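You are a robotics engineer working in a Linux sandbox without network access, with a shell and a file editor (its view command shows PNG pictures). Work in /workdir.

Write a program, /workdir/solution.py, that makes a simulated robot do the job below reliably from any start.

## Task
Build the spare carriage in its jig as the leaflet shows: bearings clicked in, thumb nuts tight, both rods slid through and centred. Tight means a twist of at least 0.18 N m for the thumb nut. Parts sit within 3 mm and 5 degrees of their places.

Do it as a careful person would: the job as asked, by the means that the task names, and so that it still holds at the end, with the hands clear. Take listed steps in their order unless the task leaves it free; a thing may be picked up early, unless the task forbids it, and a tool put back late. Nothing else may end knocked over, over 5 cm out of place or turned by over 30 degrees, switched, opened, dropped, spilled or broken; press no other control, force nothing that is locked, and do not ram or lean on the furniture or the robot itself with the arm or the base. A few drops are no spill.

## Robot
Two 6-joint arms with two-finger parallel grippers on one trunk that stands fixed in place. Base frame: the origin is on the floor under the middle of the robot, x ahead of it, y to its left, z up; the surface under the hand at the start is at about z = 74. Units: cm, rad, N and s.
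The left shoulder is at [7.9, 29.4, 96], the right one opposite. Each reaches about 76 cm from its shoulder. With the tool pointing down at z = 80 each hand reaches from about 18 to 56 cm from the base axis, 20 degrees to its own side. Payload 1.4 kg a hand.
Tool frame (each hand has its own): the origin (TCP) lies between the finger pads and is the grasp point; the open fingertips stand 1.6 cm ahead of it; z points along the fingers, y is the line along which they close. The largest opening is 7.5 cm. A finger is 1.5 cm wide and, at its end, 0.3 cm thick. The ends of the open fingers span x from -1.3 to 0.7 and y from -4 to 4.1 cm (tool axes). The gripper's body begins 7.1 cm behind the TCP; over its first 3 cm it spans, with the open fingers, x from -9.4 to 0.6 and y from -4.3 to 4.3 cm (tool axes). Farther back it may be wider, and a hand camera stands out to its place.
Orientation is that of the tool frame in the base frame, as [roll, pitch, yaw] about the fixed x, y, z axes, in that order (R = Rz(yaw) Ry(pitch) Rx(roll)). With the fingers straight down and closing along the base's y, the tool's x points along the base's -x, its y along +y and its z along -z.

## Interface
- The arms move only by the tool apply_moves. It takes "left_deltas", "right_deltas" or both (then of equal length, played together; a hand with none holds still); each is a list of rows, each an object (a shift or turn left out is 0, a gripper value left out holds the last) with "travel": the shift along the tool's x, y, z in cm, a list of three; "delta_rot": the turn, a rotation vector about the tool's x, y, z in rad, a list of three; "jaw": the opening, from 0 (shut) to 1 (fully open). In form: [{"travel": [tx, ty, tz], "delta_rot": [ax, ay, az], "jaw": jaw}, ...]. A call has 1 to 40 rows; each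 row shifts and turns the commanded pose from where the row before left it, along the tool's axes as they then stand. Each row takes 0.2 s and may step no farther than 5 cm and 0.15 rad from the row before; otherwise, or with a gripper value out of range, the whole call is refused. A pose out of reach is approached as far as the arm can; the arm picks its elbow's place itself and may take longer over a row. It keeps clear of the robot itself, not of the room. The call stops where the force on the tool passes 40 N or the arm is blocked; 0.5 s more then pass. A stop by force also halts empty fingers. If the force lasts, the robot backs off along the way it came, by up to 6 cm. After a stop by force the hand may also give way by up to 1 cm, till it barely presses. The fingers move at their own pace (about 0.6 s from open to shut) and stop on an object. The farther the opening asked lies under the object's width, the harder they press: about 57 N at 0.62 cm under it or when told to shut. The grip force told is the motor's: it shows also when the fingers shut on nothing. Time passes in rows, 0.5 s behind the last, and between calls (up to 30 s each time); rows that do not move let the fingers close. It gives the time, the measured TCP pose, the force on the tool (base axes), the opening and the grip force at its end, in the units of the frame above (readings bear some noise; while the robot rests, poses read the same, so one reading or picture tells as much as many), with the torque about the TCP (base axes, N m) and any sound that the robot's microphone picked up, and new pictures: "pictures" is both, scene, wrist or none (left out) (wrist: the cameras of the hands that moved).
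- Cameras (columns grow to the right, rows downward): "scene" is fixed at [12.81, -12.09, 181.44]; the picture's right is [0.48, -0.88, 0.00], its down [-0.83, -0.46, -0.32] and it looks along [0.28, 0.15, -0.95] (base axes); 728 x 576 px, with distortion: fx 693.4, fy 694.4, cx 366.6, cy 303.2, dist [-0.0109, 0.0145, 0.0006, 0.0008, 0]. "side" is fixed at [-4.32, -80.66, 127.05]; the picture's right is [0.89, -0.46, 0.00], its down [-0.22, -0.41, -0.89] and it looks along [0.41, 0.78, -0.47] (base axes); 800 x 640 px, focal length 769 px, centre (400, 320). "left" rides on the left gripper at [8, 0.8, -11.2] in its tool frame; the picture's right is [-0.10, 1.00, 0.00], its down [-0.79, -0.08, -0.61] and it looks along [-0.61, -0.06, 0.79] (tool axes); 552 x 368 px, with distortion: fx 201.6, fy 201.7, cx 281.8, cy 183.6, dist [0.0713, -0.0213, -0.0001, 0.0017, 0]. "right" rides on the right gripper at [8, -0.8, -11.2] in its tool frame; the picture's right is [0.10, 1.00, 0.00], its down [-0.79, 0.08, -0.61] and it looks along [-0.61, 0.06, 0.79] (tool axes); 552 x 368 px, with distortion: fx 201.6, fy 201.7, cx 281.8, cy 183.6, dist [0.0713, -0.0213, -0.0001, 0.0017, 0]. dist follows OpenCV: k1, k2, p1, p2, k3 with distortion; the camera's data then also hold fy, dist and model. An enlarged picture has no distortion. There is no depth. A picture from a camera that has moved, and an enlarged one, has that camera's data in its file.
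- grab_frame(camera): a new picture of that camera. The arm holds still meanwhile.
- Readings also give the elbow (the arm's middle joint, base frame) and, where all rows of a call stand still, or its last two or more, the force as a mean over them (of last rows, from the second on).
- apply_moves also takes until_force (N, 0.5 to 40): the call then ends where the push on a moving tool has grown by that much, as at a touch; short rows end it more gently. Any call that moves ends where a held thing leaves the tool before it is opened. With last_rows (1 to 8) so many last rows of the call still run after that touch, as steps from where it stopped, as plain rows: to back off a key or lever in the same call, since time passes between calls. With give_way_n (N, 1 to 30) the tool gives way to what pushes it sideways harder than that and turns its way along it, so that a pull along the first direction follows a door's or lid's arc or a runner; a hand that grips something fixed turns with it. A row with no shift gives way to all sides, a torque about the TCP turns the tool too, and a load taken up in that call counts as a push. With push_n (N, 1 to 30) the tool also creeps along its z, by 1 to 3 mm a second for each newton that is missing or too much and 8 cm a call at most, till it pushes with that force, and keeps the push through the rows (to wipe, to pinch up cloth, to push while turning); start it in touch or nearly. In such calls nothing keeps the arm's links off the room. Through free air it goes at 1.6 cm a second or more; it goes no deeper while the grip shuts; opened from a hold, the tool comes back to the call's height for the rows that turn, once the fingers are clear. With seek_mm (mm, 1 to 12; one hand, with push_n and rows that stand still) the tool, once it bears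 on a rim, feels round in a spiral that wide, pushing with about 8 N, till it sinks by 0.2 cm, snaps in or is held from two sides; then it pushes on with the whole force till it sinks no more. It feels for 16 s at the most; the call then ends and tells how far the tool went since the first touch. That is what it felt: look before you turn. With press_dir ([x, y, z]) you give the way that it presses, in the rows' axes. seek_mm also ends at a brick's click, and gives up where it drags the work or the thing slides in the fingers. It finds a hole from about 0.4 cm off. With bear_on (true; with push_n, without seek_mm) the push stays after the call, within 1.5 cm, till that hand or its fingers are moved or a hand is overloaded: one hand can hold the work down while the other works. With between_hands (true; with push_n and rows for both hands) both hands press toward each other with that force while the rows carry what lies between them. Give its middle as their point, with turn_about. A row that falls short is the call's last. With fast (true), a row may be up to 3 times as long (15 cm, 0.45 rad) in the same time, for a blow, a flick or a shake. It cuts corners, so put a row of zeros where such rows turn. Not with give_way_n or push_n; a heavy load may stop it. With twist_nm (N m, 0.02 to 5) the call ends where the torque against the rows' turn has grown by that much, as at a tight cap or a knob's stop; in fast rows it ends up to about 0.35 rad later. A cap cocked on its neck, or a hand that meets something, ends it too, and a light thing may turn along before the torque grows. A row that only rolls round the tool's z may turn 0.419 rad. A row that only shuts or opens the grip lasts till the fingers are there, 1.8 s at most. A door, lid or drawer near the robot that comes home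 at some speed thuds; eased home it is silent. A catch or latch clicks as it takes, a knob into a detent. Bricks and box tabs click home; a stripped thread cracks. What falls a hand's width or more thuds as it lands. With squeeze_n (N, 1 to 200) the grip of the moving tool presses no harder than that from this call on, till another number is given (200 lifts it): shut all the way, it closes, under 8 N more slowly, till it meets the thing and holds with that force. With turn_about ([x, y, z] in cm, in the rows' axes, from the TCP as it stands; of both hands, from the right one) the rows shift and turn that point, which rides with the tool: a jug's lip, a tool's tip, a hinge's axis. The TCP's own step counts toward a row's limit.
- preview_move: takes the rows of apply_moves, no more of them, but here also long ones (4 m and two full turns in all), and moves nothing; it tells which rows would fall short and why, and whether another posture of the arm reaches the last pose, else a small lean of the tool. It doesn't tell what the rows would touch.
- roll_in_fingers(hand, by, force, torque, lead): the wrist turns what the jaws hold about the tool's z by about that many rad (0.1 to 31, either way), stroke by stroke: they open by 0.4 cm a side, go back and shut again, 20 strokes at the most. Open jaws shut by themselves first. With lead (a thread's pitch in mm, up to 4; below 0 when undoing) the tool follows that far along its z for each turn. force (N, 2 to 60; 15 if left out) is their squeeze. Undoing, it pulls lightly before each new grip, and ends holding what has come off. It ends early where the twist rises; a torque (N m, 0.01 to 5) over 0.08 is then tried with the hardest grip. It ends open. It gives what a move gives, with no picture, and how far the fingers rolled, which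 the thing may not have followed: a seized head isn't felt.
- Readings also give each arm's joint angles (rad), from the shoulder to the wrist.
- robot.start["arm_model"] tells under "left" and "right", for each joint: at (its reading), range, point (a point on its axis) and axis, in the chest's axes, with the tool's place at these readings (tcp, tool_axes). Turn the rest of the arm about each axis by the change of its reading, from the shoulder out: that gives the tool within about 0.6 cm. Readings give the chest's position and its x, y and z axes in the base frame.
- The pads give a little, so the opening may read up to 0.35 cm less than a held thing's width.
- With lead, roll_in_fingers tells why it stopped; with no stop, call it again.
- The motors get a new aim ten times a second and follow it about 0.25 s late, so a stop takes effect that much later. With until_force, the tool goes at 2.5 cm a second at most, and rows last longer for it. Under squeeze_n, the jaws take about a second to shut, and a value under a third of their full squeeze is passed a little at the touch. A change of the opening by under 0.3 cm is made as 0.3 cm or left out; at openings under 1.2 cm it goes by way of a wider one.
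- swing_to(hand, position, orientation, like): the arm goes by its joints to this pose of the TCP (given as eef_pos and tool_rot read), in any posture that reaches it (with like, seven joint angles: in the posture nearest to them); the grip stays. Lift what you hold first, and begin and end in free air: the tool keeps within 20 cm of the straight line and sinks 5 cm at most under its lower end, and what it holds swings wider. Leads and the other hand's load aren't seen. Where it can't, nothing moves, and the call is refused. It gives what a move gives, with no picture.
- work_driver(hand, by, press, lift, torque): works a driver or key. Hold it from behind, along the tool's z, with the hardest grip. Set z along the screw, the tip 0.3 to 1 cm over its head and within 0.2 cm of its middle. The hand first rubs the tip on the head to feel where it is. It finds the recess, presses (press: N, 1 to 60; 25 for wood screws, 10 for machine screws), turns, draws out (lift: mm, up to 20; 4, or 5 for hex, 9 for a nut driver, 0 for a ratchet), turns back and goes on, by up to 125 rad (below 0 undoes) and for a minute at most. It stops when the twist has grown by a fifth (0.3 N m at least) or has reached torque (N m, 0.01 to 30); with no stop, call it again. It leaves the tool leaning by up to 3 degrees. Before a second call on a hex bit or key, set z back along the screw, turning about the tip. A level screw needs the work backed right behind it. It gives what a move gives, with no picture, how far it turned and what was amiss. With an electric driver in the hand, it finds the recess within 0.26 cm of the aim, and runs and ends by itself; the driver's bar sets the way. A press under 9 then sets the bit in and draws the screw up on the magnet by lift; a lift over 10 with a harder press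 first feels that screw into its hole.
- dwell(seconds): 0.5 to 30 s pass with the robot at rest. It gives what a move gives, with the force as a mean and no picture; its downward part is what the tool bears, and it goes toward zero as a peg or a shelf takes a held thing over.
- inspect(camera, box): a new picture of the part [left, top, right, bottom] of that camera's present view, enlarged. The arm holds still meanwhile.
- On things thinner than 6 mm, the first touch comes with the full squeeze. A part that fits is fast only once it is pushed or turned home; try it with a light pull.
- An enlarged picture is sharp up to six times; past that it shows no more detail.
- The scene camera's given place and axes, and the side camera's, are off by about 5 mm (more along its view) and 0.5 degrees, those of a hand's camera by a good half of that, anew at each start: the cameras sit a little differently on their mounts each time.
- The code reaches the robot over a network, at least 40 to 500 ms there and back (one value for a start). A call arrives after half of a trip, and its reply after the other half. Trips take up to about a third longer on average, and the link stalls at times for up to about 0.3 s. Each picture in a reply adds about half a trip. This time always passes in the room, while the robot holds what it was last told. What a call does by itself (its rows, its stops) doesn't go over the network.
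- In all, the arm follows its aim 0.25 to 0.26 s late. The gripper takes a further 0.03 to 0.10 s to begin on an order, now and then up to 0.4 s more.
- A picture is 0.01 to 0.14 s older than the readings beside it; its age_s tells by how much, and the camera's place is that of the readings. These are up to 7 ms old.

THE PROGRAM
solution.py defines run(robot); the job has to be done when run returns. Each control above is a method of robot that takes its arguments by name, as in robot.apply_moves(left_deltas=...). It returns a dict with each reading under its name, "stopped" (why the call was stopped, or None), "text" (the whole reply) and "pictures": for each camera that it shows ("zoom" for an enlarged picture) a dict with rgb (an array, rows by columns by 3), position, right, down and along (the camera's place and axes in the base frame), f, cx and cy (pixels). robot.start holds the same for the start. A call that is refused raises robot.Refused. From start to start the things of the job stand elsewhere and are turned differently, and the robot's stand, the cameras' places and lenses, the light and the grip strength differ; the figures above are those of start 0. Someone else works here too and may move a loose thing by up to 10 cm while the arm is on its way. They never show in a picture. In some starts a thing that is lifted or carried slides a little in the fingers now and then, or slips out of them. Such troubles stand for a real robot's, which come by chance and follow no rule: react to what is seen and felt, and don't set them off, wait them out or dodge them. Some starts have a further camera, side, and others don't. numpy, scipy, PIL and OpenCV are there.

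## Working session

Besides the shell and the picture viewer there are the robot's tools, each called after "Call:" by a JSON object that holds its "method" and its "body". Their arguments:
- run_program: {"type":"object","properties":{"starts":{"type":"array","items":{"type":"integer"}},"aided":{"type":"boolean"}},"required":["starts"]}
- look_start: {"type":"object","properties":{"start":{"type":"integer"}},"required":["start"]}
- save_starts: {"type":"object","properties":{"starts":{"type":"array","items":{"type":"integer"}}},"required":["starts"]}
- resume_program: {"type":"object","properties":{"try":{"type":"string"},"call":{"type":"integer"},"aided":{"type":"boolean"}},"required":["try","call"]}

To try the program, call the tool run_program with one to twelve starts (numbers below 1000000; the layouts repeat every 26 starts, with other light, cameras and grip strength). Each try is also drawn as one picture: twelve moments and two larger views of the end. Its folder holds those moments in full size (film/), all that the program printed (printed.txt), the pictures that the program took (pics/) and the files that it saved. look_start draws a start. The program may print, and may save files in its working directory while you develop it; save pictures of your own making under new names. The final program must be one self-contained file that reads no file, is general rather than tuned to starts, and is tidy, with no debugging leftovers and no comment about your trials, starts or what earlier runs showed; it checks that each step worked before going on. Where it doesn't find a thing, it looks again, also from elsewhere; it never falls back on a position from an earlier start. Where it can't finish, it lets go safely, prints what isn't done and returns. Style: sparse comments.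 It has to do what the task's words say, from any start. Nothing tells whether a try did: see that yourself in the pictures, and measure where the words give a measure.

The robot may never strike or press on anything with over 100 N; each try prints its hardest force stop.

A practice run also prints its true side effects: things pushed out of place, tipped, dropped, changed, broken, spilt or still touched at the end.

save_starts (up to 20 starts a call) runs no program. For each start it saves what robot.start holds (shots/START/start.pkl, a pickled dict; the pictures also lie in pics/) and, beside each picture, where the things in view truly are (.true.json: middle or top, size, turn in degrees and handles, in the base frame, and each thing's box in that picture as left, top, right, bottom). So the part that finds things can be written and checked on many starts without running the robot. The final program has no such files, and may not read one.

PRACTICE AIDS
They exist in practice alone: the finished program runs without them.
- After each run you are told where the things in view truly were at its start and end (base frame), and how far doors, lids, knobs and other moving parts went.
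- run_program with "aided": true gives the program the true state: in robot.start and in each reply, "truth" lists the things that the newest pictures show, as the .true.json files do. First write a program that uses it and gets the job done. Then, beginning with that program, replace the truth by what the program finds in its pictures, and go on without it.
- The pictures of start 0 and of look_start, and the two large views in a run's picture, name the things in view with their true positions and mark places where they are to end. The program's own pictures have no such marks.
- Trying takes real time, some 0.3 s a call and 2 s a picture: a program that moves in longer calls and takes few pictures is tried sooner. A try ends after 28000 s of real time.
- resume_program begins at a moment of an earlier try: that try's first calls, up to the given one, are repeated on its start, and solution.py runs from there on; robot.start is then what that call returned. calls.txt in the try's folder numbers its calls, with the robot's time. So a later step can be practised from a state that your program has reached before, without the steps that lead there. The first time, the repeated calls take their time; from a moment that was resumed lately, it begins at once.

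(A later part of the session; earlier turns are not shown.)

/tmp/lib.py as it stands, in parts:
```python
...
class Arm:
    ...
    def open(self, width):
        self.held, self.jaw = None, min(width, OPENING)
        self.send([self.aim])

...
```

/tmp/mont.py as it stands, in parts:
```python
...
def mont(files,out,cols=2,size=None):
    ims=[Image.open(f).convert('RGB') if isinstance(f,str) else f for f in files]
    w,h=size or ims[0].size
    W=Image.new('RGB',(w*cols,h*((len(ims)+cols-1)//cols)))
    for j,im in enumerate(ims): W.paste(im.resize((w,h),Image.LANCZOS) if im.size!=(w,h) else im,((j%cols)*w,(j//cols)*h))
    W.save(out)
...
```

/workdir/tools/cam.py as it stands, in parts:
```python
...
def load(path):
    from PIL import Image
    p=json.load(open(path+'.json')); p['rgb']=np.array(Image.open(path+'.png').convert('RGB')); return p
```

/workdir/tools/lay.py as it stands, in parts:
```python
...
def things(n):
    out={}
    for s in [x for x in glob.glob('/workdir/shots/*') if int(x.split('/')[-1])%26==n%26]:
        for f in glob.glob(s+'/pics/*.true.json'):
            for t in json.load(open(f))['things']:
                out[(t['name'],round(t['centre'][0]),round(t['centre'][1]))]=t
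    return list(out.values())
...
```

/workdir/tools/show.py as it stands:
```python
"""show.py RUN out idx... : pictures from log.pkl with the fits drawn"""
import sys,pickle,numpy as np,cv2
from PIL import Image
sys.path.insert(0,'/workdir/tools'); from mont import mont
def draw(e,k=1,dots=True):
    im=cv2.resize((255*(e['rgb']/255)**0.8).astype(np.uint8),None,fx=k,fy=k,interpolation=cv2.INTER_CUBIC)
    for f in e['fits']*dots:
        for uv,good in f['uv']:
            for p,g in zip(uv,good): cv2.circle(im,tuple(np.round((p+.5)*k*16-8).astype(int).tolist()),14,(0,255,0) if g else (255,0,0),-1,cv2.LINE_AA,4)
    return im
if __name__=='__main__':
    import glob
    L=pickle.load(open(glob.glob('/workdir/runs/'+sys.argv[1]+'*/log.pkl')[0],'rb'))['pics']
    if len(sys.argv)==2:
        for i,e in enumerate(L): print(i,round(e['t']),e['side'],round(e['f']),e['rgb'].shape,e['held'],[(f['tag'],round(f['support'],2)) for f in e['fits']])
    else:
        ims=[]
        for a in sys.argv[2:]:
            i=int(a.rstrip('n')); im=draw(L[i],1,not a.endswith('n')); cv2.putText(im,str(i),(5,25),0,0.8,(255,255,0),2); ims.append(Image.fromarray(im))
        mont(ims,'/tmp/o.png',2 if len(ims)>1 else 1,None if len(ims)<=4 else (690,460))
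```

```bash
cd /workdir; sed -n '/^class Solid/,$p' src/b_vision.py; grep -n "^class\|^def" src/a_geom.py src/b_vision.py src/e_find.py
```

```text
class Solid:
    """A convex solid between two rings of corners."""

    def __init__(self, low, high, side, cap=None, creased=False):
        n = len(low)
        self.corners = np.vstack([low, high]).astype(float)
        self.creased = creased
        c, i = self.corners, np.arange(n)
        j = (i + 1) % n
        cap_normal = lambda r: np.cross(r - r.mean(0), np.roll(r, -1, 0) - r.mean(0)).sum(0)
        normals = np.vstack([np.cross(c[j + n] - c[i], c[i + n] - c[j]), cap_normal(c[:n]), cap_normal(c[n:])])
        normals /= np.linalg.norm(normals, axis=1)[:, None]
        middles = np.vstack([(c[i] + c[j] + c[i + n] + c[j + n]) / 4, c[:n].mean(0), c[n:].mean(0)])
        normals *= np.sign(np.sum(normals * (middles - c.mean(0)), 1))[:, None]
        self.normals, self.offsets = normals, np.sum(normals * middles, 1)
        self.material = np.array([side] * n + [side if cap is None else cap] * 2)
        self.edges = np.vstack([np.c_[i, j, i, i * 0 + n], np.c_[i + n, j + n, i, i * 0 + n + 1],
                                np.c_[j, j + n, i, j]])

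    def placed(self, pose):
        other = copy.copy(self)
        other.corners, other.normals = pose(self.corners), self.normals @ pose.R.T
        other.offsets = self.offsets + other.normals @ pose.p
        return other

    def hit(self, eye, rays):
        slope = rays @ self.normals.T
        t = (self.offsets - self.normals @ eye) / np.where(np.abs(slope) < 1e-9, 1e-9, slope)
        enter = np.where(slope < 0, t, -np.inf)
        face = enter.argmax(1)
        near = enter[np.arange(len(rays)), face]
        far = np.where(slope >= 0, t, np.inf).min(1)
        return np.where((near < far) & (near > 0), near, np.inf), self.material[face]


def prism(outline, z0, z1, side, cap=None, **kw):
    outline = np.asarray(outline, float)
    return Solid(np.c_[outline, np.full(len(outline), z0)], np.c_[outline, np.full(len(outline), z1)], side, cap, **kw)


def oblong(x, y, hx, hy, radius=0.0):
    signs = ((1, 1), (-1, 1), (-1, -1), (1, -1))
    steps = np.linspace(0, math.pi / 2, 4) if radius else [0]
    return np.array([(x + sx * (hx - radius) + radius * math.cos(a + k * math.pi / 2),
                      y + sy * (hy - radius) + radius * math.sin(a + k * math.pi / 2))
                     for k, (sx, sy) in enumerate(signs) for a in steps])


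def ring(radius, z, n=32, x=0.0, y=0.0):
    a = np.arange(n) * 2 * math.pi / n
    r = radius * 2 / (1 + math.cos(math.pi / n))
    return np.c_[x + r * np.cos(a), y + r * np.sin(a), np.full(n, z)]


def cylinder(radius, z0, z1, side, cap=None, n=32, x=0.0, y=0.0, top=None, **kw):
    return Solid(ring(radius, z0, n, x, y), ring(top or radius, z1, n, x, y), side, cap, **kw)


def cast(pic, scene, uv):
    """Depth and material seen at these pixels; scene lists (solids, pose in the camera's axes)."""
    depth, material = np.full(len(uv), np.inf), np.full(len(uv), ANY)
    rays = pic.rays(uv)
    for solids, pose in scene:
        eye = pose.inv().p
        for s in solids:
            local = pose(s.corners)
            if local[:, 2].max() < 0.5:
                continue
            px = pic.pixel(local)
            lo, hi = px.min(0), px.max(0)
            near = np.flatnonzero((uv[:, 0] >= lo[0]) & (uv[:, 0] <= hi[0]) & (uv[:, 1] >= lo[1]) & (uv[:, 1] <= hi[1]))
            if len(near):
                t, m = s.hit(eye, rays[near] @ pose.R)
                nearer = t < depth[near]
                depth[near[nearer]], material[near[nearer]] = t[nearer], m[nearer]
    return depth, material


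class Outline:
    """Points on the borders of a body that a picture should show."""

    def __init__(self, pic, solids, pose, others=(), spacing=4.0, clear=2.5, margin=3):
        eye = pose.inv().p
        a, b, inward, crease = [], [], [], []
        for s in solids:
            front = s.normals @ eye > s.offsets
            v0, v1, f0, f1 = s.edges.T
            rim = front[f0] != front[f1]
            fold = front[f0] & front[f1] & (f1 >= len(s.normals) - 2)
            fold &= (s.material[f0] != s.material[f1]) | s.creased
            keep = (rim | fold) & (s.material[0] != SKIP)
            a.append(s.corners[v0[keep]])
            b.append(s.corners[v1[keep]])
            inward.append(np.tile(s.corners.mean(0), (keep.sum(), 1)))
            crease.append(np.full(keep.sum(), s.creased))
        a, b, inward, crease = map(np.concatenate, (a, b, inward, crease))
        pa, pb = pic.pixel(pose(a)), pic.pixel(pose(b))
        length = np.minimum(np.linalg.norm(pb - pa, axis=1), 2000)
        start = np.r_[0, np.cumsum(length)]
        s = np.arange(spacing / 2, start[-1], spacing)
        e = np.searchsorted(start, s, "right") - 1
        points = a[e] + (b - a)[e] * ((s - start[e]) / length[e])[:, None]
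        local = pose(points)
        uv = pic.pixel(local)
        ok = pic.inside(uv, margin) & (local[:, 2] > 2)
        e, points, local, uv = e[ok], points[ok], local[ok], uv[ok]
        t = pic.pixel(local + 1e-3 * (b - a)[e] @ pose.R.T) - uv
        n = np.c_[t[:, 1], -t[:, 0]] / np.maximum(np.linalg.norm(t, axis=1), 1e-12)[:, None]
        n *= np.where(np.sum(n * (pic.pixel(pose(inward[e])) - uv), 1) > 0, -1, 1)[:, None]
        offsets = vec(-clear, -0.3, 0.3, clear)
        depth, m = cast(pic, [(solids, pose), *others], (uv + offsets[:, None, None] * n).reshape(-1, 2))
        depth, m = depth.reshape(4, -1), m.reshape(4, -1)
        slack = 0.2 + 4 * local[:, 2] / pic.f
        ok = (np.minimum(depth[1], depth[2]) > local[:, 2] - slack) & (np.minimum(depth[1], depth[2]) < local[:, 2] + 1)
        ok &= (m[1] != m[2]) | crease[e]
        ok &= (m[0] == m[1]) & (m[2] == m[3]) & (m[1] != SKIP) & (m[2] != SKIP)
        ok &= ~(np.isin(m[1], (GOLD, WOOD)) & np.isin(m[2], (GOLD, WOOD)))
        self.pic, self.points, self.normals = pic, points[ok], n[ok]
        self.inner, self.outer = m[1][ok], m[2][ok]

    def keep(self, mask):
        self.points, self.normals, self.inner, self.outer = (
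            x[mask] for x in (self.points, self.normals, self.inner, self.outer))
        return self

    def response(self, uv, steps, sigma):
        """Strength of the expected kind of edge at steps along the normals."""
        image, n = self.pic.smooth(sigma), self.normals[:, None]
        at = uv[:, None] + steps[None, :, None] * n
        slope = (sample(image, at + sigma * n) - sample(image, at - sigma * n))
        expected = CONTRAST[self.inner, self.outer]
        size = np.linalg.norm(slope, axis=2)
        along = np.einsum("nsc,nc->ns", slope, expected)
        return np.where(expected.any(1)[:, None], np.maximum(along, 0), size) * self.pic.inside(at, 1)

    def search(self, pose, reach):
        """The nearest strong edge along each normal, and how far it is to be trusted."""
        uv = self.pic.pixel(pose(self.points))
        step = max(0.5, reach / 12)
        steps = np.arange(-reach - step, reach + 1.5 * step, step)
        r = self.response(uv, steps, 1.0 if reach < 8 else 1.8)
        peak = (r[:, 1:-1] >= r[:, :-2]) & (r[:, 1:-1] > r[:, 2:])
        merit = np.sqrt(r[:, 1:-1]) * peak * np.exp(-0.5 * (steps[1:-1] / reach) ** 2)
        k, i = merit.argmax(1) + 1, np.arange(len(uv))
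        left, mid, right = r[i, k - 1], r[i, k], r[i, k + 1]
        shift = steps[k] + step * np.clip(0.5 * (right - left) / np.maximum(2 * mid - left - right, 1e-6), -1, 1)
        trust = np.clip((mid - 4) / 20, 0, 1) * (merit.max(1) > 0)
        return uv + shift[:, None] * self.normals, trust


def stiffness(shift, turn, axes=np.eye(3)):
    """Information matrix of a pose from its spreads (cm, rad) along the columns of axes."""
    W = np.zeros((6, 6))
    W[:3, :3] = axes @ np.diag(np.ones(3) / np.square(shift)) @ axes.T
    W[3:, 3:] = axes @ np.diag(np.ones(3) / np.square(turn)) @ axes.T
    return W


class Fit:
    """Fits a body's pose (camera axes) to the edges in pictures taken from one place."""

    def __init__(self, pics, solids, pose, firmness, others=(), reaches=(10, 5, 2.5), prior=None,
                 choose=None, spacing=4.0):
        prior = prior or pose
        self.pose, self.support, self.count, self.information = pose, 0.0, 0, firmness
        for reach in reaches:
            self.outlines = [Outline(p, solids, self.pose, others, spacing) for p in pics]
            self.outlines = [o for o in (o.keep(choose(o)) if choose else o for o in self.outlines) if len(o.points)]
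            if not self.outlines:
                self.support, self.count = 0.0, 0
                return
            for _ in range(2):
                self.settle([o.search(self.pose, reach) for o in self.outlines], reach, prior, firmness)

    def settle(self, found, reach, prior, firmness):
        trust = np.concatenate([t for _, t in found])
        self.count = len(trust)
        for scale in np.geomspace(reach, max(1.0, reach / 2.5), 4):
            rows, misses = [], []
            for o, (target, _) in zip(self.outlines, found):
                X = self.pose(o.points)
                g = o.pic.f / X[:, 2:] * np.c_[o.normals, -np.sum(o.normals * X[:, :2], 1) / X[:, 2]]
                rows.append(np.c_[g, np.cross(X - self.pose.p, g)])
                misses.append(np.sum((target - o.pic.pixel(X)) * o.normals, 1))
            J, self.miss = np.vstack(rows), np.concatenate(misses)
            self.weight = trust / (1 + (self.miss / scale) ** 2) ** 2
            w = self.weight / (0.25 * scale ** 2 * (1 + self.count / 40))
            self.information = J.T @ (J * w[:, None]) + firmness
            pull = np.r_[prior.p - self.pose.p, rotvec(prior.R @ self.pose.R.T)]
            d = np.linalg.solve(self.information, J.T @ (w * self.miss) + firmness @ pull)
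            self.pose = Pose(rot(d[3:]) @ self.pose.R, self.pose.p + d[:3])
        self.good = (np.abs(self.miss) < 1.3) & (trust > 0.2)
        self.support = float(self.good.mean())


def slide(pic, solids, pose, others, span, choose=None, turns=(0.0,)):
    """Coarse search: turns the camera, by up to span pixels, till the body's outline lies on edges."""
    k = max(1, int(round(span / 24)))
    image = cv2.resize(pic.smooth(0.8 * k), None, fx=1 / k, fy=1 / k, interpolation=cv2.INTER_AREA)
    gx, gy = (cv2.Sobel(image, cv2.CV_32F, dx, 1 - dx, scale=0.25) for dx in (1, 0))
    m = int(span / k) + 1
    pad = lambda g: np.pad(g, ((3 * m, 3 * m), (3 * m, 3 * m), (0, 0)))
    gx, gy = pad(gx), pad(gy)
    o = Outline(pic, solids, pose, others, 5.0, clear=1.0, margin=-span)
    o.keep(choose(o) if choose else np.ones(len(o.points), bool))
    if len(o.points) < 8:
        return pose
    o.keep(np.linspace(0, len(o.points) - 1, min(len(o.points), 220)).astype(int))
    expected = CONTRAST[o.inner, o.outer].astype(float)
    best, middle = (-1.0, pose), unit(pose(o.points).mean(0))
    d = np.arange(-m, m + 1)
    nearness = np.exp(-0.25 * (d[:, None] ** 2 + d ** 2) / m ** 2)
    for turn in turns:
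        turned = pose.turned(turn * middle, np.zeros(3))
        at = np.round((pic.pixel(turned(o.points)) + 0.5) / k - 0.5).astype(int) + 3 * m
        at = np.clip(at, m, np.array(gx.shape[1::-1]) - m - 1)
        total = np.zeros((2 * m + 1, 2 * m + 1))
        for (u, v), n, e in zip(at, o.normals, expected):
            window = np.s_[v - m:v + m + 1, u - m:u + m + 1]
            g = n[0] * gx[window] + n[1] * gy[window]
            total += np.minimum(np.maximum(g @ e, 0) if e.any() else np.linalg.norm(g, axis=2), 40)
        total = cv2.GaussianBlur(total, (0, 0), 0.8) * nearness
        v, u = np.unravel_index(total.argmax(), total.shape)
        if total[v, u] > best[0]:
            aim = unit(pic.rays(pic.pixel(middle * 10) + k * vec(u - m, v - m)))
            best = total[v, u], turned.turned(np.cross(middle, aim), np.zeros(3))
    return best[1]
src/a_geom.py:18:def vec(*a):
src/a_geom.py:22:def norm(v):
src/a_geom.py:26:def unit(v):
src/a_geom.py:30:def cross(a, b):
src/a_geom.py:34:def ramp(x, low, high):
src/a_geom.py:38:def rot(v):
src/a_geom.py:42:def rotvec(R):
src/a_geom.py:46:def wrap(a, period=2 * math.pi):
src/a_geom.py:50:def level(angle):
src/a_geom.py:54:def swing(a, b):
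src/a_geom.py:59:def about(axis):
src/a_geom.py:65:class Pose:
src/a_geom.py:95:def tool_axes(yaw, tilt, roll=0.0):
src/a_geom.py:110:class Kinematics:
src/b_vision.py:10:def contrast_table():
src/b_vision.py:23:class Picture:
src/b_vision.py:62:def sample(image, uv):
src/b_vision.py:69:class Solid:
src/b_vision.py:104:def prism(outline, z0, z1, side, cap=None, **kw):
src/b_vision.py:109:def oblong(x, y, hx, hy, radius=0.0):
src/b_vision.py:117:def ring(radius, z, n=32, x=0.0, y=0.0):
src/b_vision.py:123:def cylinder(radius, z0, z1, side, cap=None, n=32, x=0.0, y=0.0, top=None, **kw):
src/b_vision.py:127:def cast(pic, scene, uv):
src/b_vision.py:147:class Outline:
src/b_vision.py:219:def stiffness(shift, turn, axes=np.eye(3)):
src/b_vision.py:227:class Fit:
src/b_vision.py:264:def slide(pic, solids, pose, others, span, choose=None, turns=(0.0,)):
src/e_find.py:9:def grid(z, cell=CELL, area=AREA):
src/e_find.py:14:def look_up(pic, image, points):
src/e_find.py:21:def shade(pic, scene, margin=0.0):
src/e_find.py:36:def chroma(rgb):
src/e_find.py:41:def table_tint(pic, guess):
src/e_find.py:50:def off_table(pic):
src/e_find.py:55:def colours(pic):
src/e_find.py:64:def mosaic(pics, z):
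src/e_find.py:75:def within(x, y, hx, hy):
src/e_find.py:79:def match(contrast, points, inside, around, yaws, size):
src/e_find.py:92:def find_slab(pics, z, hx, hy, taken):
src/e_find.py:103:def find_leaflet(pics):
src/e_find.py:109:def find_table(pics):
src/e_find.py:119:def inset(table, points):
src/e_find.py:124:def find_jig(pic):
src/e_find.py:147:def attitudes(kind):
src/e_find.py:154:def floor_at(things, point):
src/e_find.py:165:class PartFinder:
src/e_find.py:273:def distinct(things, apart=1.4):
```

```bash
cd /workdir; python tools/show.py 015_start1092 48 53 58 64n 55n 49n; sed -n 1,62p src/b_vision.py
```

```text
# ---------------------------------------------------------------- pictures and model fitting

ANY, DARK, GOLD, WOOD, STEEL, BLUE, WHITE, BRASS, SKIP = range(9)
TINT = {DARK: (40, 38, 40), GOLD: (200, 160, 80), WOOD: (200, 150, 95), BLUE: (25, 55, 130),
        WHITE: (200, 195, 180), BRASS: (170, 120, 30), ANY: (130, 150, 115)}


def contrast_table():
    """For two materials, the colour change expected across their border (zero: any change)."""
    table = np.zeros((9, 9, 3), np.float32)
    for a in TINT:
        for b in TINT:
            if a != b and (DARK in (a, b) or not {a, b} & {BRASS, WHITE}):
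                table[a, b] = unit(vec(*TINT[b]) - vec(*TINT[a]))
    return table


CONTRAST = contrast_table()


class Picture:
    """An undistorted picture; pose is the camera's (x right, y down, z along the view)."""

    def __init__(self, data):
        self.f, self.c = float(data["f"]), vec(data["cx"], data["cy"])
        rgb = data["rgb"]
        self.h, self.w = rgb.shape[:2]
        if "dist" in data:
            K = np.array([[self.f, 0, self.c[0]], [0, data["fy"], self.c[1]], [0, 0, 1]])
            rgb = cv2.undistort(rgb, K, np.asarray(data["dist"], float), None,
                                np.array([[self.f, 0, self.c[0]], [0, self.f, self.c[1]], [0, 0, 1]]))
        self.rgb = rgb.astype(np.float32)
        u, _, v = np.linalg.svd(np.array([data["right"], data["down"], data["along"]], float).T)
        self.pose = Pose(u @ v, data["position"])
        self.blurred = {}

    def smooth(self, sigma):
        if sigma not in self.blurred:
            self.blurred[sigma] = cv2.GaussianBlur(self.rgb, (0, 0), sigma)
        return self.blurred[sigma]

    def pixel(self, local):
        return self.f * local[..., :2] / np.maximum(local[..., 2:], 0.5) + self.c

    def project(self, points):
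        return self.pixel(self.pose.inv()(points))

    def rays(self, uv):
        n = (np.asarray(uv, float) - self.c) / self.f
        return np.concatenate([n, np.ones_like(n[..., :1])], -1)

    def on_level(self, uv, z):
        d = self.rays(uv) @ self.pose.R.T
        return self.pose.p + d * ((z - self.pose.p[2]) / np.minimum(d[..., 2:], -1e-3))

    def inside(self, uv, margin=0):
        return np.all((uv >= margin) & (uv <= vec(self.w, self.h) - 1 - margin), -1)


def sample(image, uv):
```

View /tmp/o.png

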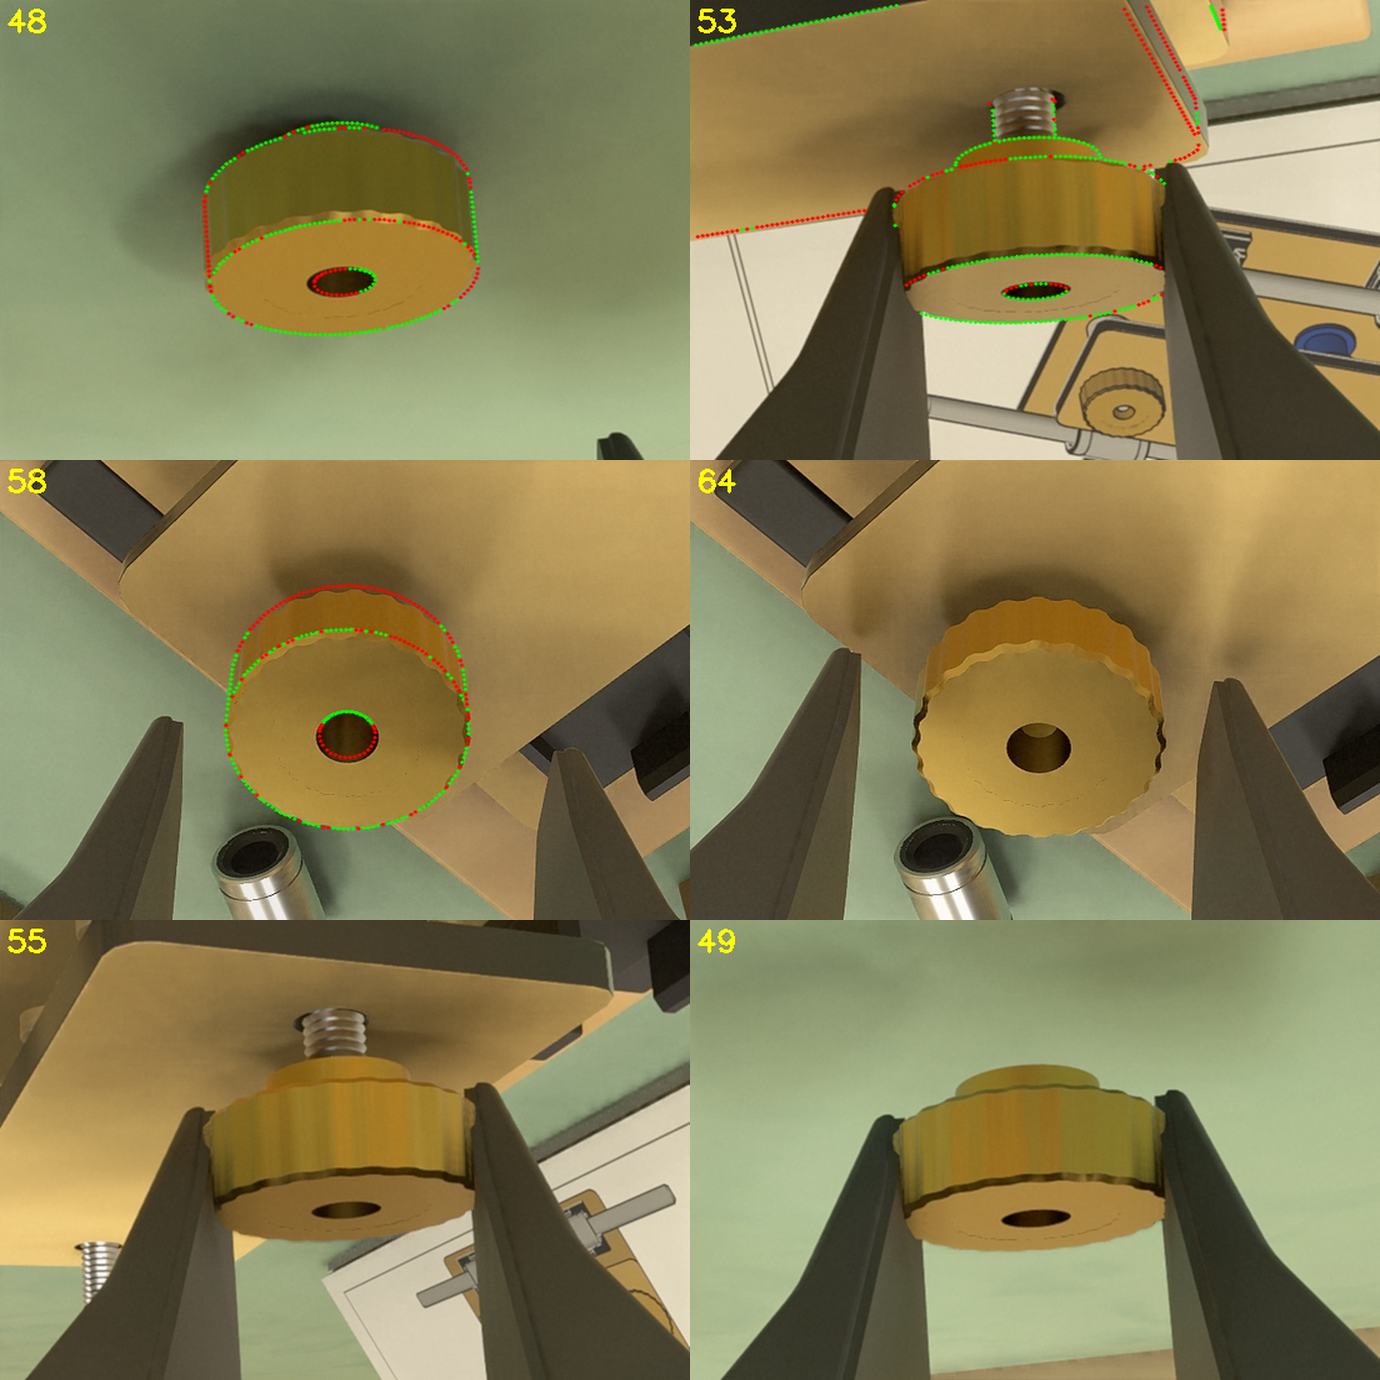

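```bash
cd /workdir; python tools/show.py 015_start1094 | tail -32 | cut -c1-110; python tools/show.py 015_start1105 | sed -n 24,36p | cut -c1-110;  python tools/show.py 015_start1092 | sed -n 24,32p | cut -c1-110
```

```text
30 110 right 366 (372, 552, 3) bearing [('reg', 0.91)]
31 117 right 1214 (372, 552, 3) None [('seated', 0.78)]
32 119 right 322 (372, 552, 3) None [('sight', 0.95)]
33 135 right 645 (372, 552, 3) None [('glimpse', 0.62), ('seen', 0.89)]
34 138 right 1214 (372, 552, 3) None [('measure', 0.83)]
35 146 right 1214 (372, 552, 3) bearing [('held', 0.92)]
36 152 right 372 (372, 552, 3) bearing [('sight', 0.94)]
37 154 right 1214 (372, 552, 3) bearing [('held', 0.69), ('reg', 0.92)]
38 154 right 411 (372, 552, 3) bearing [('reg', 0.92)]
39 161 right 1215 (372, 552, 3) None [('seated', 0.86)]
40 163 right 355 (372, 552, 3) None [('sight', 0.92)]
41 180 right 547 (372, 552, 3) None []
42 180 right 456 (372, 552, 3) None [('measure', 0.44)]
43 182 right 580 (372, 552, 3) None []
44 182 right 440 (372, 552, 3) None [('measure', 0.42)]
45 184 right 560 (372, 552, 3) None []
46 184 right 450 (372, 552, 3) None [('measure', 0.45)]
47 186 right 571 (372, 552, 3) None []
48 186 right 445 (372, 552, 3) None [('measure', 0.45)]
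49 188 right 542 (372, 552, 3) None []
50 188 right 461 (372, 552, 3) None [('measure', 0.72)]
51 192 right 393 (372, 552, 3) None [('measure', 0.61)]
52 201 right 443 (372, 552, 3) rod [('held', 0.73)]
53 213 right 839 (372, 552, 3) rod [('sight', 0.74)]
54 217 right 1213 (372, 552, 3) rod [('held', 0.84), ('reg', 0.9)]
55 217 right 1120 (372, 552, 3) rod [('reg', 0.9)]
56 217 right 604 (372, 552, 3) rod [('held', 0.84)]
57 221 right 1214 (372, 552, 3) rod [('held', 0.77), ('reg', 0.8)]
58 221 right 1110 (372, 552, 3) rod [('reg', 0.8)]
59 221 right 589 (372, 552, 3) rod [('held', 0.77)]
60 232 right 1214 (372, 552, 3) rod []
61 242 right 418 (372, 552, 3) None [('seated', 0.89)]
23 70 left 420 (372, 552, 3) None []
24 70 left 425 (372, 552, 3) None []
25 84 left 575 (372, 552, 3) None [('glimpse', 0.91), ('seen', 0.92), ('seen', 0.73)]
26 88 left 1214 (372, 552, 3) None [('measure', 0.81)]
27 100 left 1214 (372, 552, 3) idler [('held', 0.68)]
28 103 left 330 (372, 552, 3) idler [('sight', 0.91)]
29 104 left 1189 (372, 552, 3) idler [('held', 0.62), ('reg', 0.88)]
30 104 left 439 (372, 552, 3) idler [('reg', 0.88)]
31 117 left 1218 (372, 552, 3) None [('seated', 0.79)]
32 128 right 674 (372, 552, 3) None [('seen', 0.92)]
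33 132 right 1214 (372, 552, 3) None [('measure', 0.73)]
34 139 right 1214 (372, 552, 3) idler [('held', 0.52)]
35 146 right 376 (372, 552, 3) idler [('sight', 0.93)]
23 78 left 420 (372, 552, 3) None []
24 78 left 425 (372, 552, 3) None []
25 97 right 601 (372, 552, 3) None [('glimpse', 0.91), ('seen', 0.95)]
26 101 right 1214 (372, 552, 3) None [('measure', 0.91)]
27 110 right 1214 (372, 552, 3) spacer [('held', 0.78)]
28 113 right 336 (372, 552, 3) spacer [('sight', 0.93)]
29 115 right 1214 (372, 552, 3) spacer [('held', 0.77), ('reg', 0.94)]
30 115 right 460 (372, 552, 3) spacer [('reg', 0.94)]
31 127 right 1215 (372, 552, 3) None [('seated', 0.89)]
```

```bash
cd /workdir; cat > tools/show2.py <<'E'
import sys,pickle,glob,numpy as np,cv2
from PIL import Image
sys.path.insert(0,'/workdir/tools'); from mont import mont; from show import draw
ims=[];C={}
for a in sys.argv[1:]:
    r,a=a.split(':')
    if r not in C: C[r]=pickle.load(open(glob.glob('/workdir/runs/*'+r+'*/log.pkl')[-1] if '_' in r else sorted(glob.glob('/workdir/runs/*start'+r+'/log.pkl'))[-1],'rb'))['pics']
    i=int(a.rstrip('n')); im=draw(C[r][i],1,not a.endswith('n')); cv2.putText(im,r+':'+str(i),(5,25),0,0.7,(255,255,0),2); ims.append(Image.fromarray(im))
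mont(ims,'/tmp/o.png',2 if len(ims)<=4 else 3,None if len(ims)<=4 else (500,337))
E
python tools/show2.py 1094:34 1094:42 1094:51 1105:34 1105:33 1092:27 1094:57 1094:59 1094:61
```

```text
(no output)
```

View /tmp/o.png

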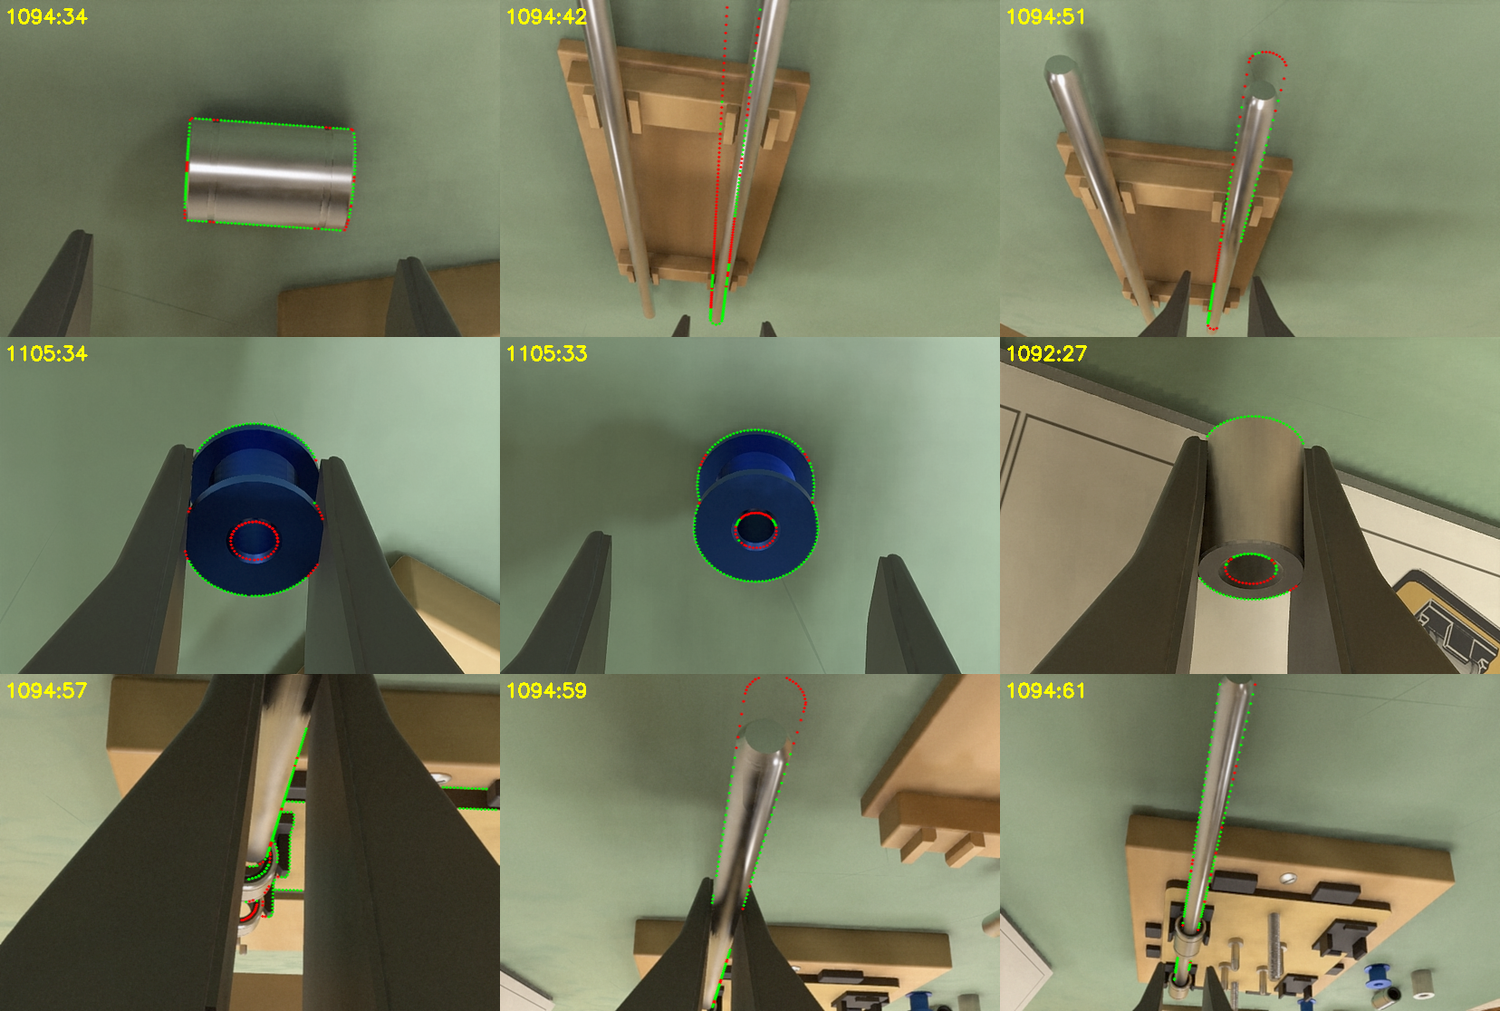

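```bash
cd /workdir; cat tools/lay.py | head -20; python - <<'E'
import sys; sys.path.insert(0,'tools')
from lay import things
import numpy as np
T=things(0)
for k,v in (T.items() if isinstance(T,dict) else enumerate(T)): print(k,str(v)[:230])
E
```

```text
import json,glob,sys,numpy as np,cv2
def things(n):
    out={}
    for s in [x for x in glob.glob('/workdir/shots/*') if int(x.split('/')[-1])%26==n%26]:
        for f in glob.glob(s+'/pics/*.true.json'):
            for t in json.load(open(f))['things']:
                out[(t['name'],round(t['centre'][0]),round(t['centre'][1]))]=t
    return list(out.values())
COL={'belt idler':(30,60,220),'spacer':(255,255,255),'guide rod':(160,160,160),'cover plate':(230,190,60),'linear bearing':(90,90,90),'thumb nut':(200,110,0),'parts board':(190,150,110)}
def draw(n,k=4):
    im=np.full((70*k,110*k,3),(120,170,120),np.uint8)
    P=lambda p:(int((55-p[1])*k),int((88-p[0])*k))
    for x in range(20,90,10): cv2.line(im,P((x,55)),P((x,-55)),(110,155,110),1)
    for y in range(-50,60,10): cv2.line(im,P((18,y)),P((88,y)),(110,155,110) if y else (90,120,90),1)
    for t in sorted(things(n),key=lambda t:-t['size'][0]*t['size'][1]):
        a=np.radians(t['yaw']); c=np.array(t['centre'][:2]); u=np.array([np.cos(a),np.sin(a)]); v=np.array([-u[1],u[0]])
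        pts=np.array([P(c+sx*u*t['size'][0]/2+sy*v*t['size'][1]/2) for sx,sy in((1,1),(1,-1),(-1,-1),(-1,1))])
        if t['name'] in COL: cv2.fillPoly(im,[pts],COL[t['name']])
        else: cv2.polylines(im,[pts],True,(150,0,150),1)
    cv2.putText(im,str(n),(5,20),0,.7,(0,0,0),2)
0 {'name': 'belt idler', 'centre': [59.3, 20.2, 74.7], 'size': [1.8, 1.8, 1.4], 'yaw': -139.0, 'tilt': 0, 'foot_top_z': [74.0, 75.4], 'box': [281, 203, 289, 212]}
1 {'name': 'belt idler', 'centre': [37.8, 21.5, 74.7], 'size': [1.8, 1.8, 1.4], 'yaw': -111.0, 'tilt': 0, 'foot_top_z': [74.0, 75.4], 'box': [285, 109, 296, 123]}
2 {'name': 'belt idler', 'centre': [56.9, 30.8, 74.7], 'size': [1.8, 1.8, 1.4], 'yaw': -175.0, 'tilt': 0, 'foot_top_z': [74.0, 75.4], 'box': [327, 196, 337, 205]}
3 {'name': 'belt idler', 'centre': [27.3, 9.9, 74.7], 'size': [1.8, 1.8, 1.4], 'yaw': -167.0, 'tilt': 0, 'foot_top_z': [74.0, 75.4], 'box': [195, 28, 213, 46]}
4 {'name': 'spacer', 'centre': [62.5, 12.4, 75.0], 'size': [1.4, 1.4, 2.0], 'yaw': 130.0, 'tilt': 0, 'foot_top_z': [74.0, 76.0], 'box': [249, 213, 256, 223]}
5 {'name': 'spacer', 'centre': [58.0, -12.4, 75.0], 'size': [1.4, 1.4, 2.0], 'yaw': -106.0, 'tilt': 0, 'foot_top_z': [74.0, 76.0], 'box': [136, 200, 148, 210]}
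6 {'name': 'guide rod', 'centre': [35.5, -33.2, 76.0], 'size': [20.0, 0.8, 0.8], 'yaw': -74.0, 'tilt': 0, 'foot_top_z': [75.6, 76.4]}
7 {'name': 'guide rod', 'centre': [39.8, -32.0, 76.0], 'size': [20.0, 0.8, 0.8], 'yaw': -74.0, 'tilt': 0, 'foot_top_z': [75.6, 76.4], 'box': [-6, 112, 20, 127]}
8 {'name': 'cover plate', 'centre': [36.6, 0.0, 75.6], 'size': [12.4, 5.0, 0.5], 'yaw': -102.0, 'tilt': 0, 'foot_top_z': [75.4, 75.9], 'box': [108, 85, 199, 134]}
9 {'name': 'linear bearing', 'centre': [41.6, 30.7, 74.7], 'size': [2.4, 1.5, 1.5], 'yaw': 147.0, 'tilt': 0, 'foot_top_z': [74.0, 75.5], 'box': [335, 129, 351, 145]}
10 {'name': 'linear bearing', 'centre': [29.8, -4.2, 74.7], 'size': [2.4, 1.5, 1.5], 'yaw': -97.0, 'tilt': 0, 'foot_top_z': [74.0, 75.5], 'box': [97, 52, 123, 67]}
11 {'name': 'linear bearing', 'centre': [35.4, -14.5, 74.7], 'size': [2.4, 1.5, 1.5], 'yaw': 53.0, 'tilt': 0, 'foot_top_z': [74.0, 75.5], 'box': [52, 93, 78, 110]}
12 {'name': 'linear bearing', 'centre': [43.7, 1.2, 74.7], 'size': [2.4, 1.5, 1.5], 'yaw': 151.0, 'tilt': 0, 'foot_top_z': [74.0, 75.5], 'box': [176, 141, 188, 156]}
13 {'name': 'thumb nut', 'centre': [30.2, 26.4, 74.6], 'size': [2.6, 2.6, 1.3], 'yaw': 30.0, 'tilt': 0, 'foot_top_z': [74.0, 75.3], 'box': [317, 49, 337, 73]}
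14 {'name': 'thumb nut', 'centre': [66.7, 19.2, 74.6], 'size': [2.6, 2.6, 1.3], 'yaw': -27.0, 'tilt': 0, 'foot_top_z': [74.0, 75.3], 'box': [276, 224, 287, 233]}
15 {'name': 'plate rest', 'centre': [36.6, 0.0, 74.7], 'size': [9.0, 5.6, 1.4], 'yaw': -102.0, 'tilt': 0, 'foot_top_z': [74.0, 75.4], 'box': [178, 113, 233, 144]}
16 {'name': 'parts board', 'centre': [50.2, 15.0, 74.7], 'size': [20.0, 14.0, 1.4], 'yaw': -90.0, 'tilt': 0, 'foot_top_z': [74.0, 75.4], 'box': [201, 143, 310, 201]}
```

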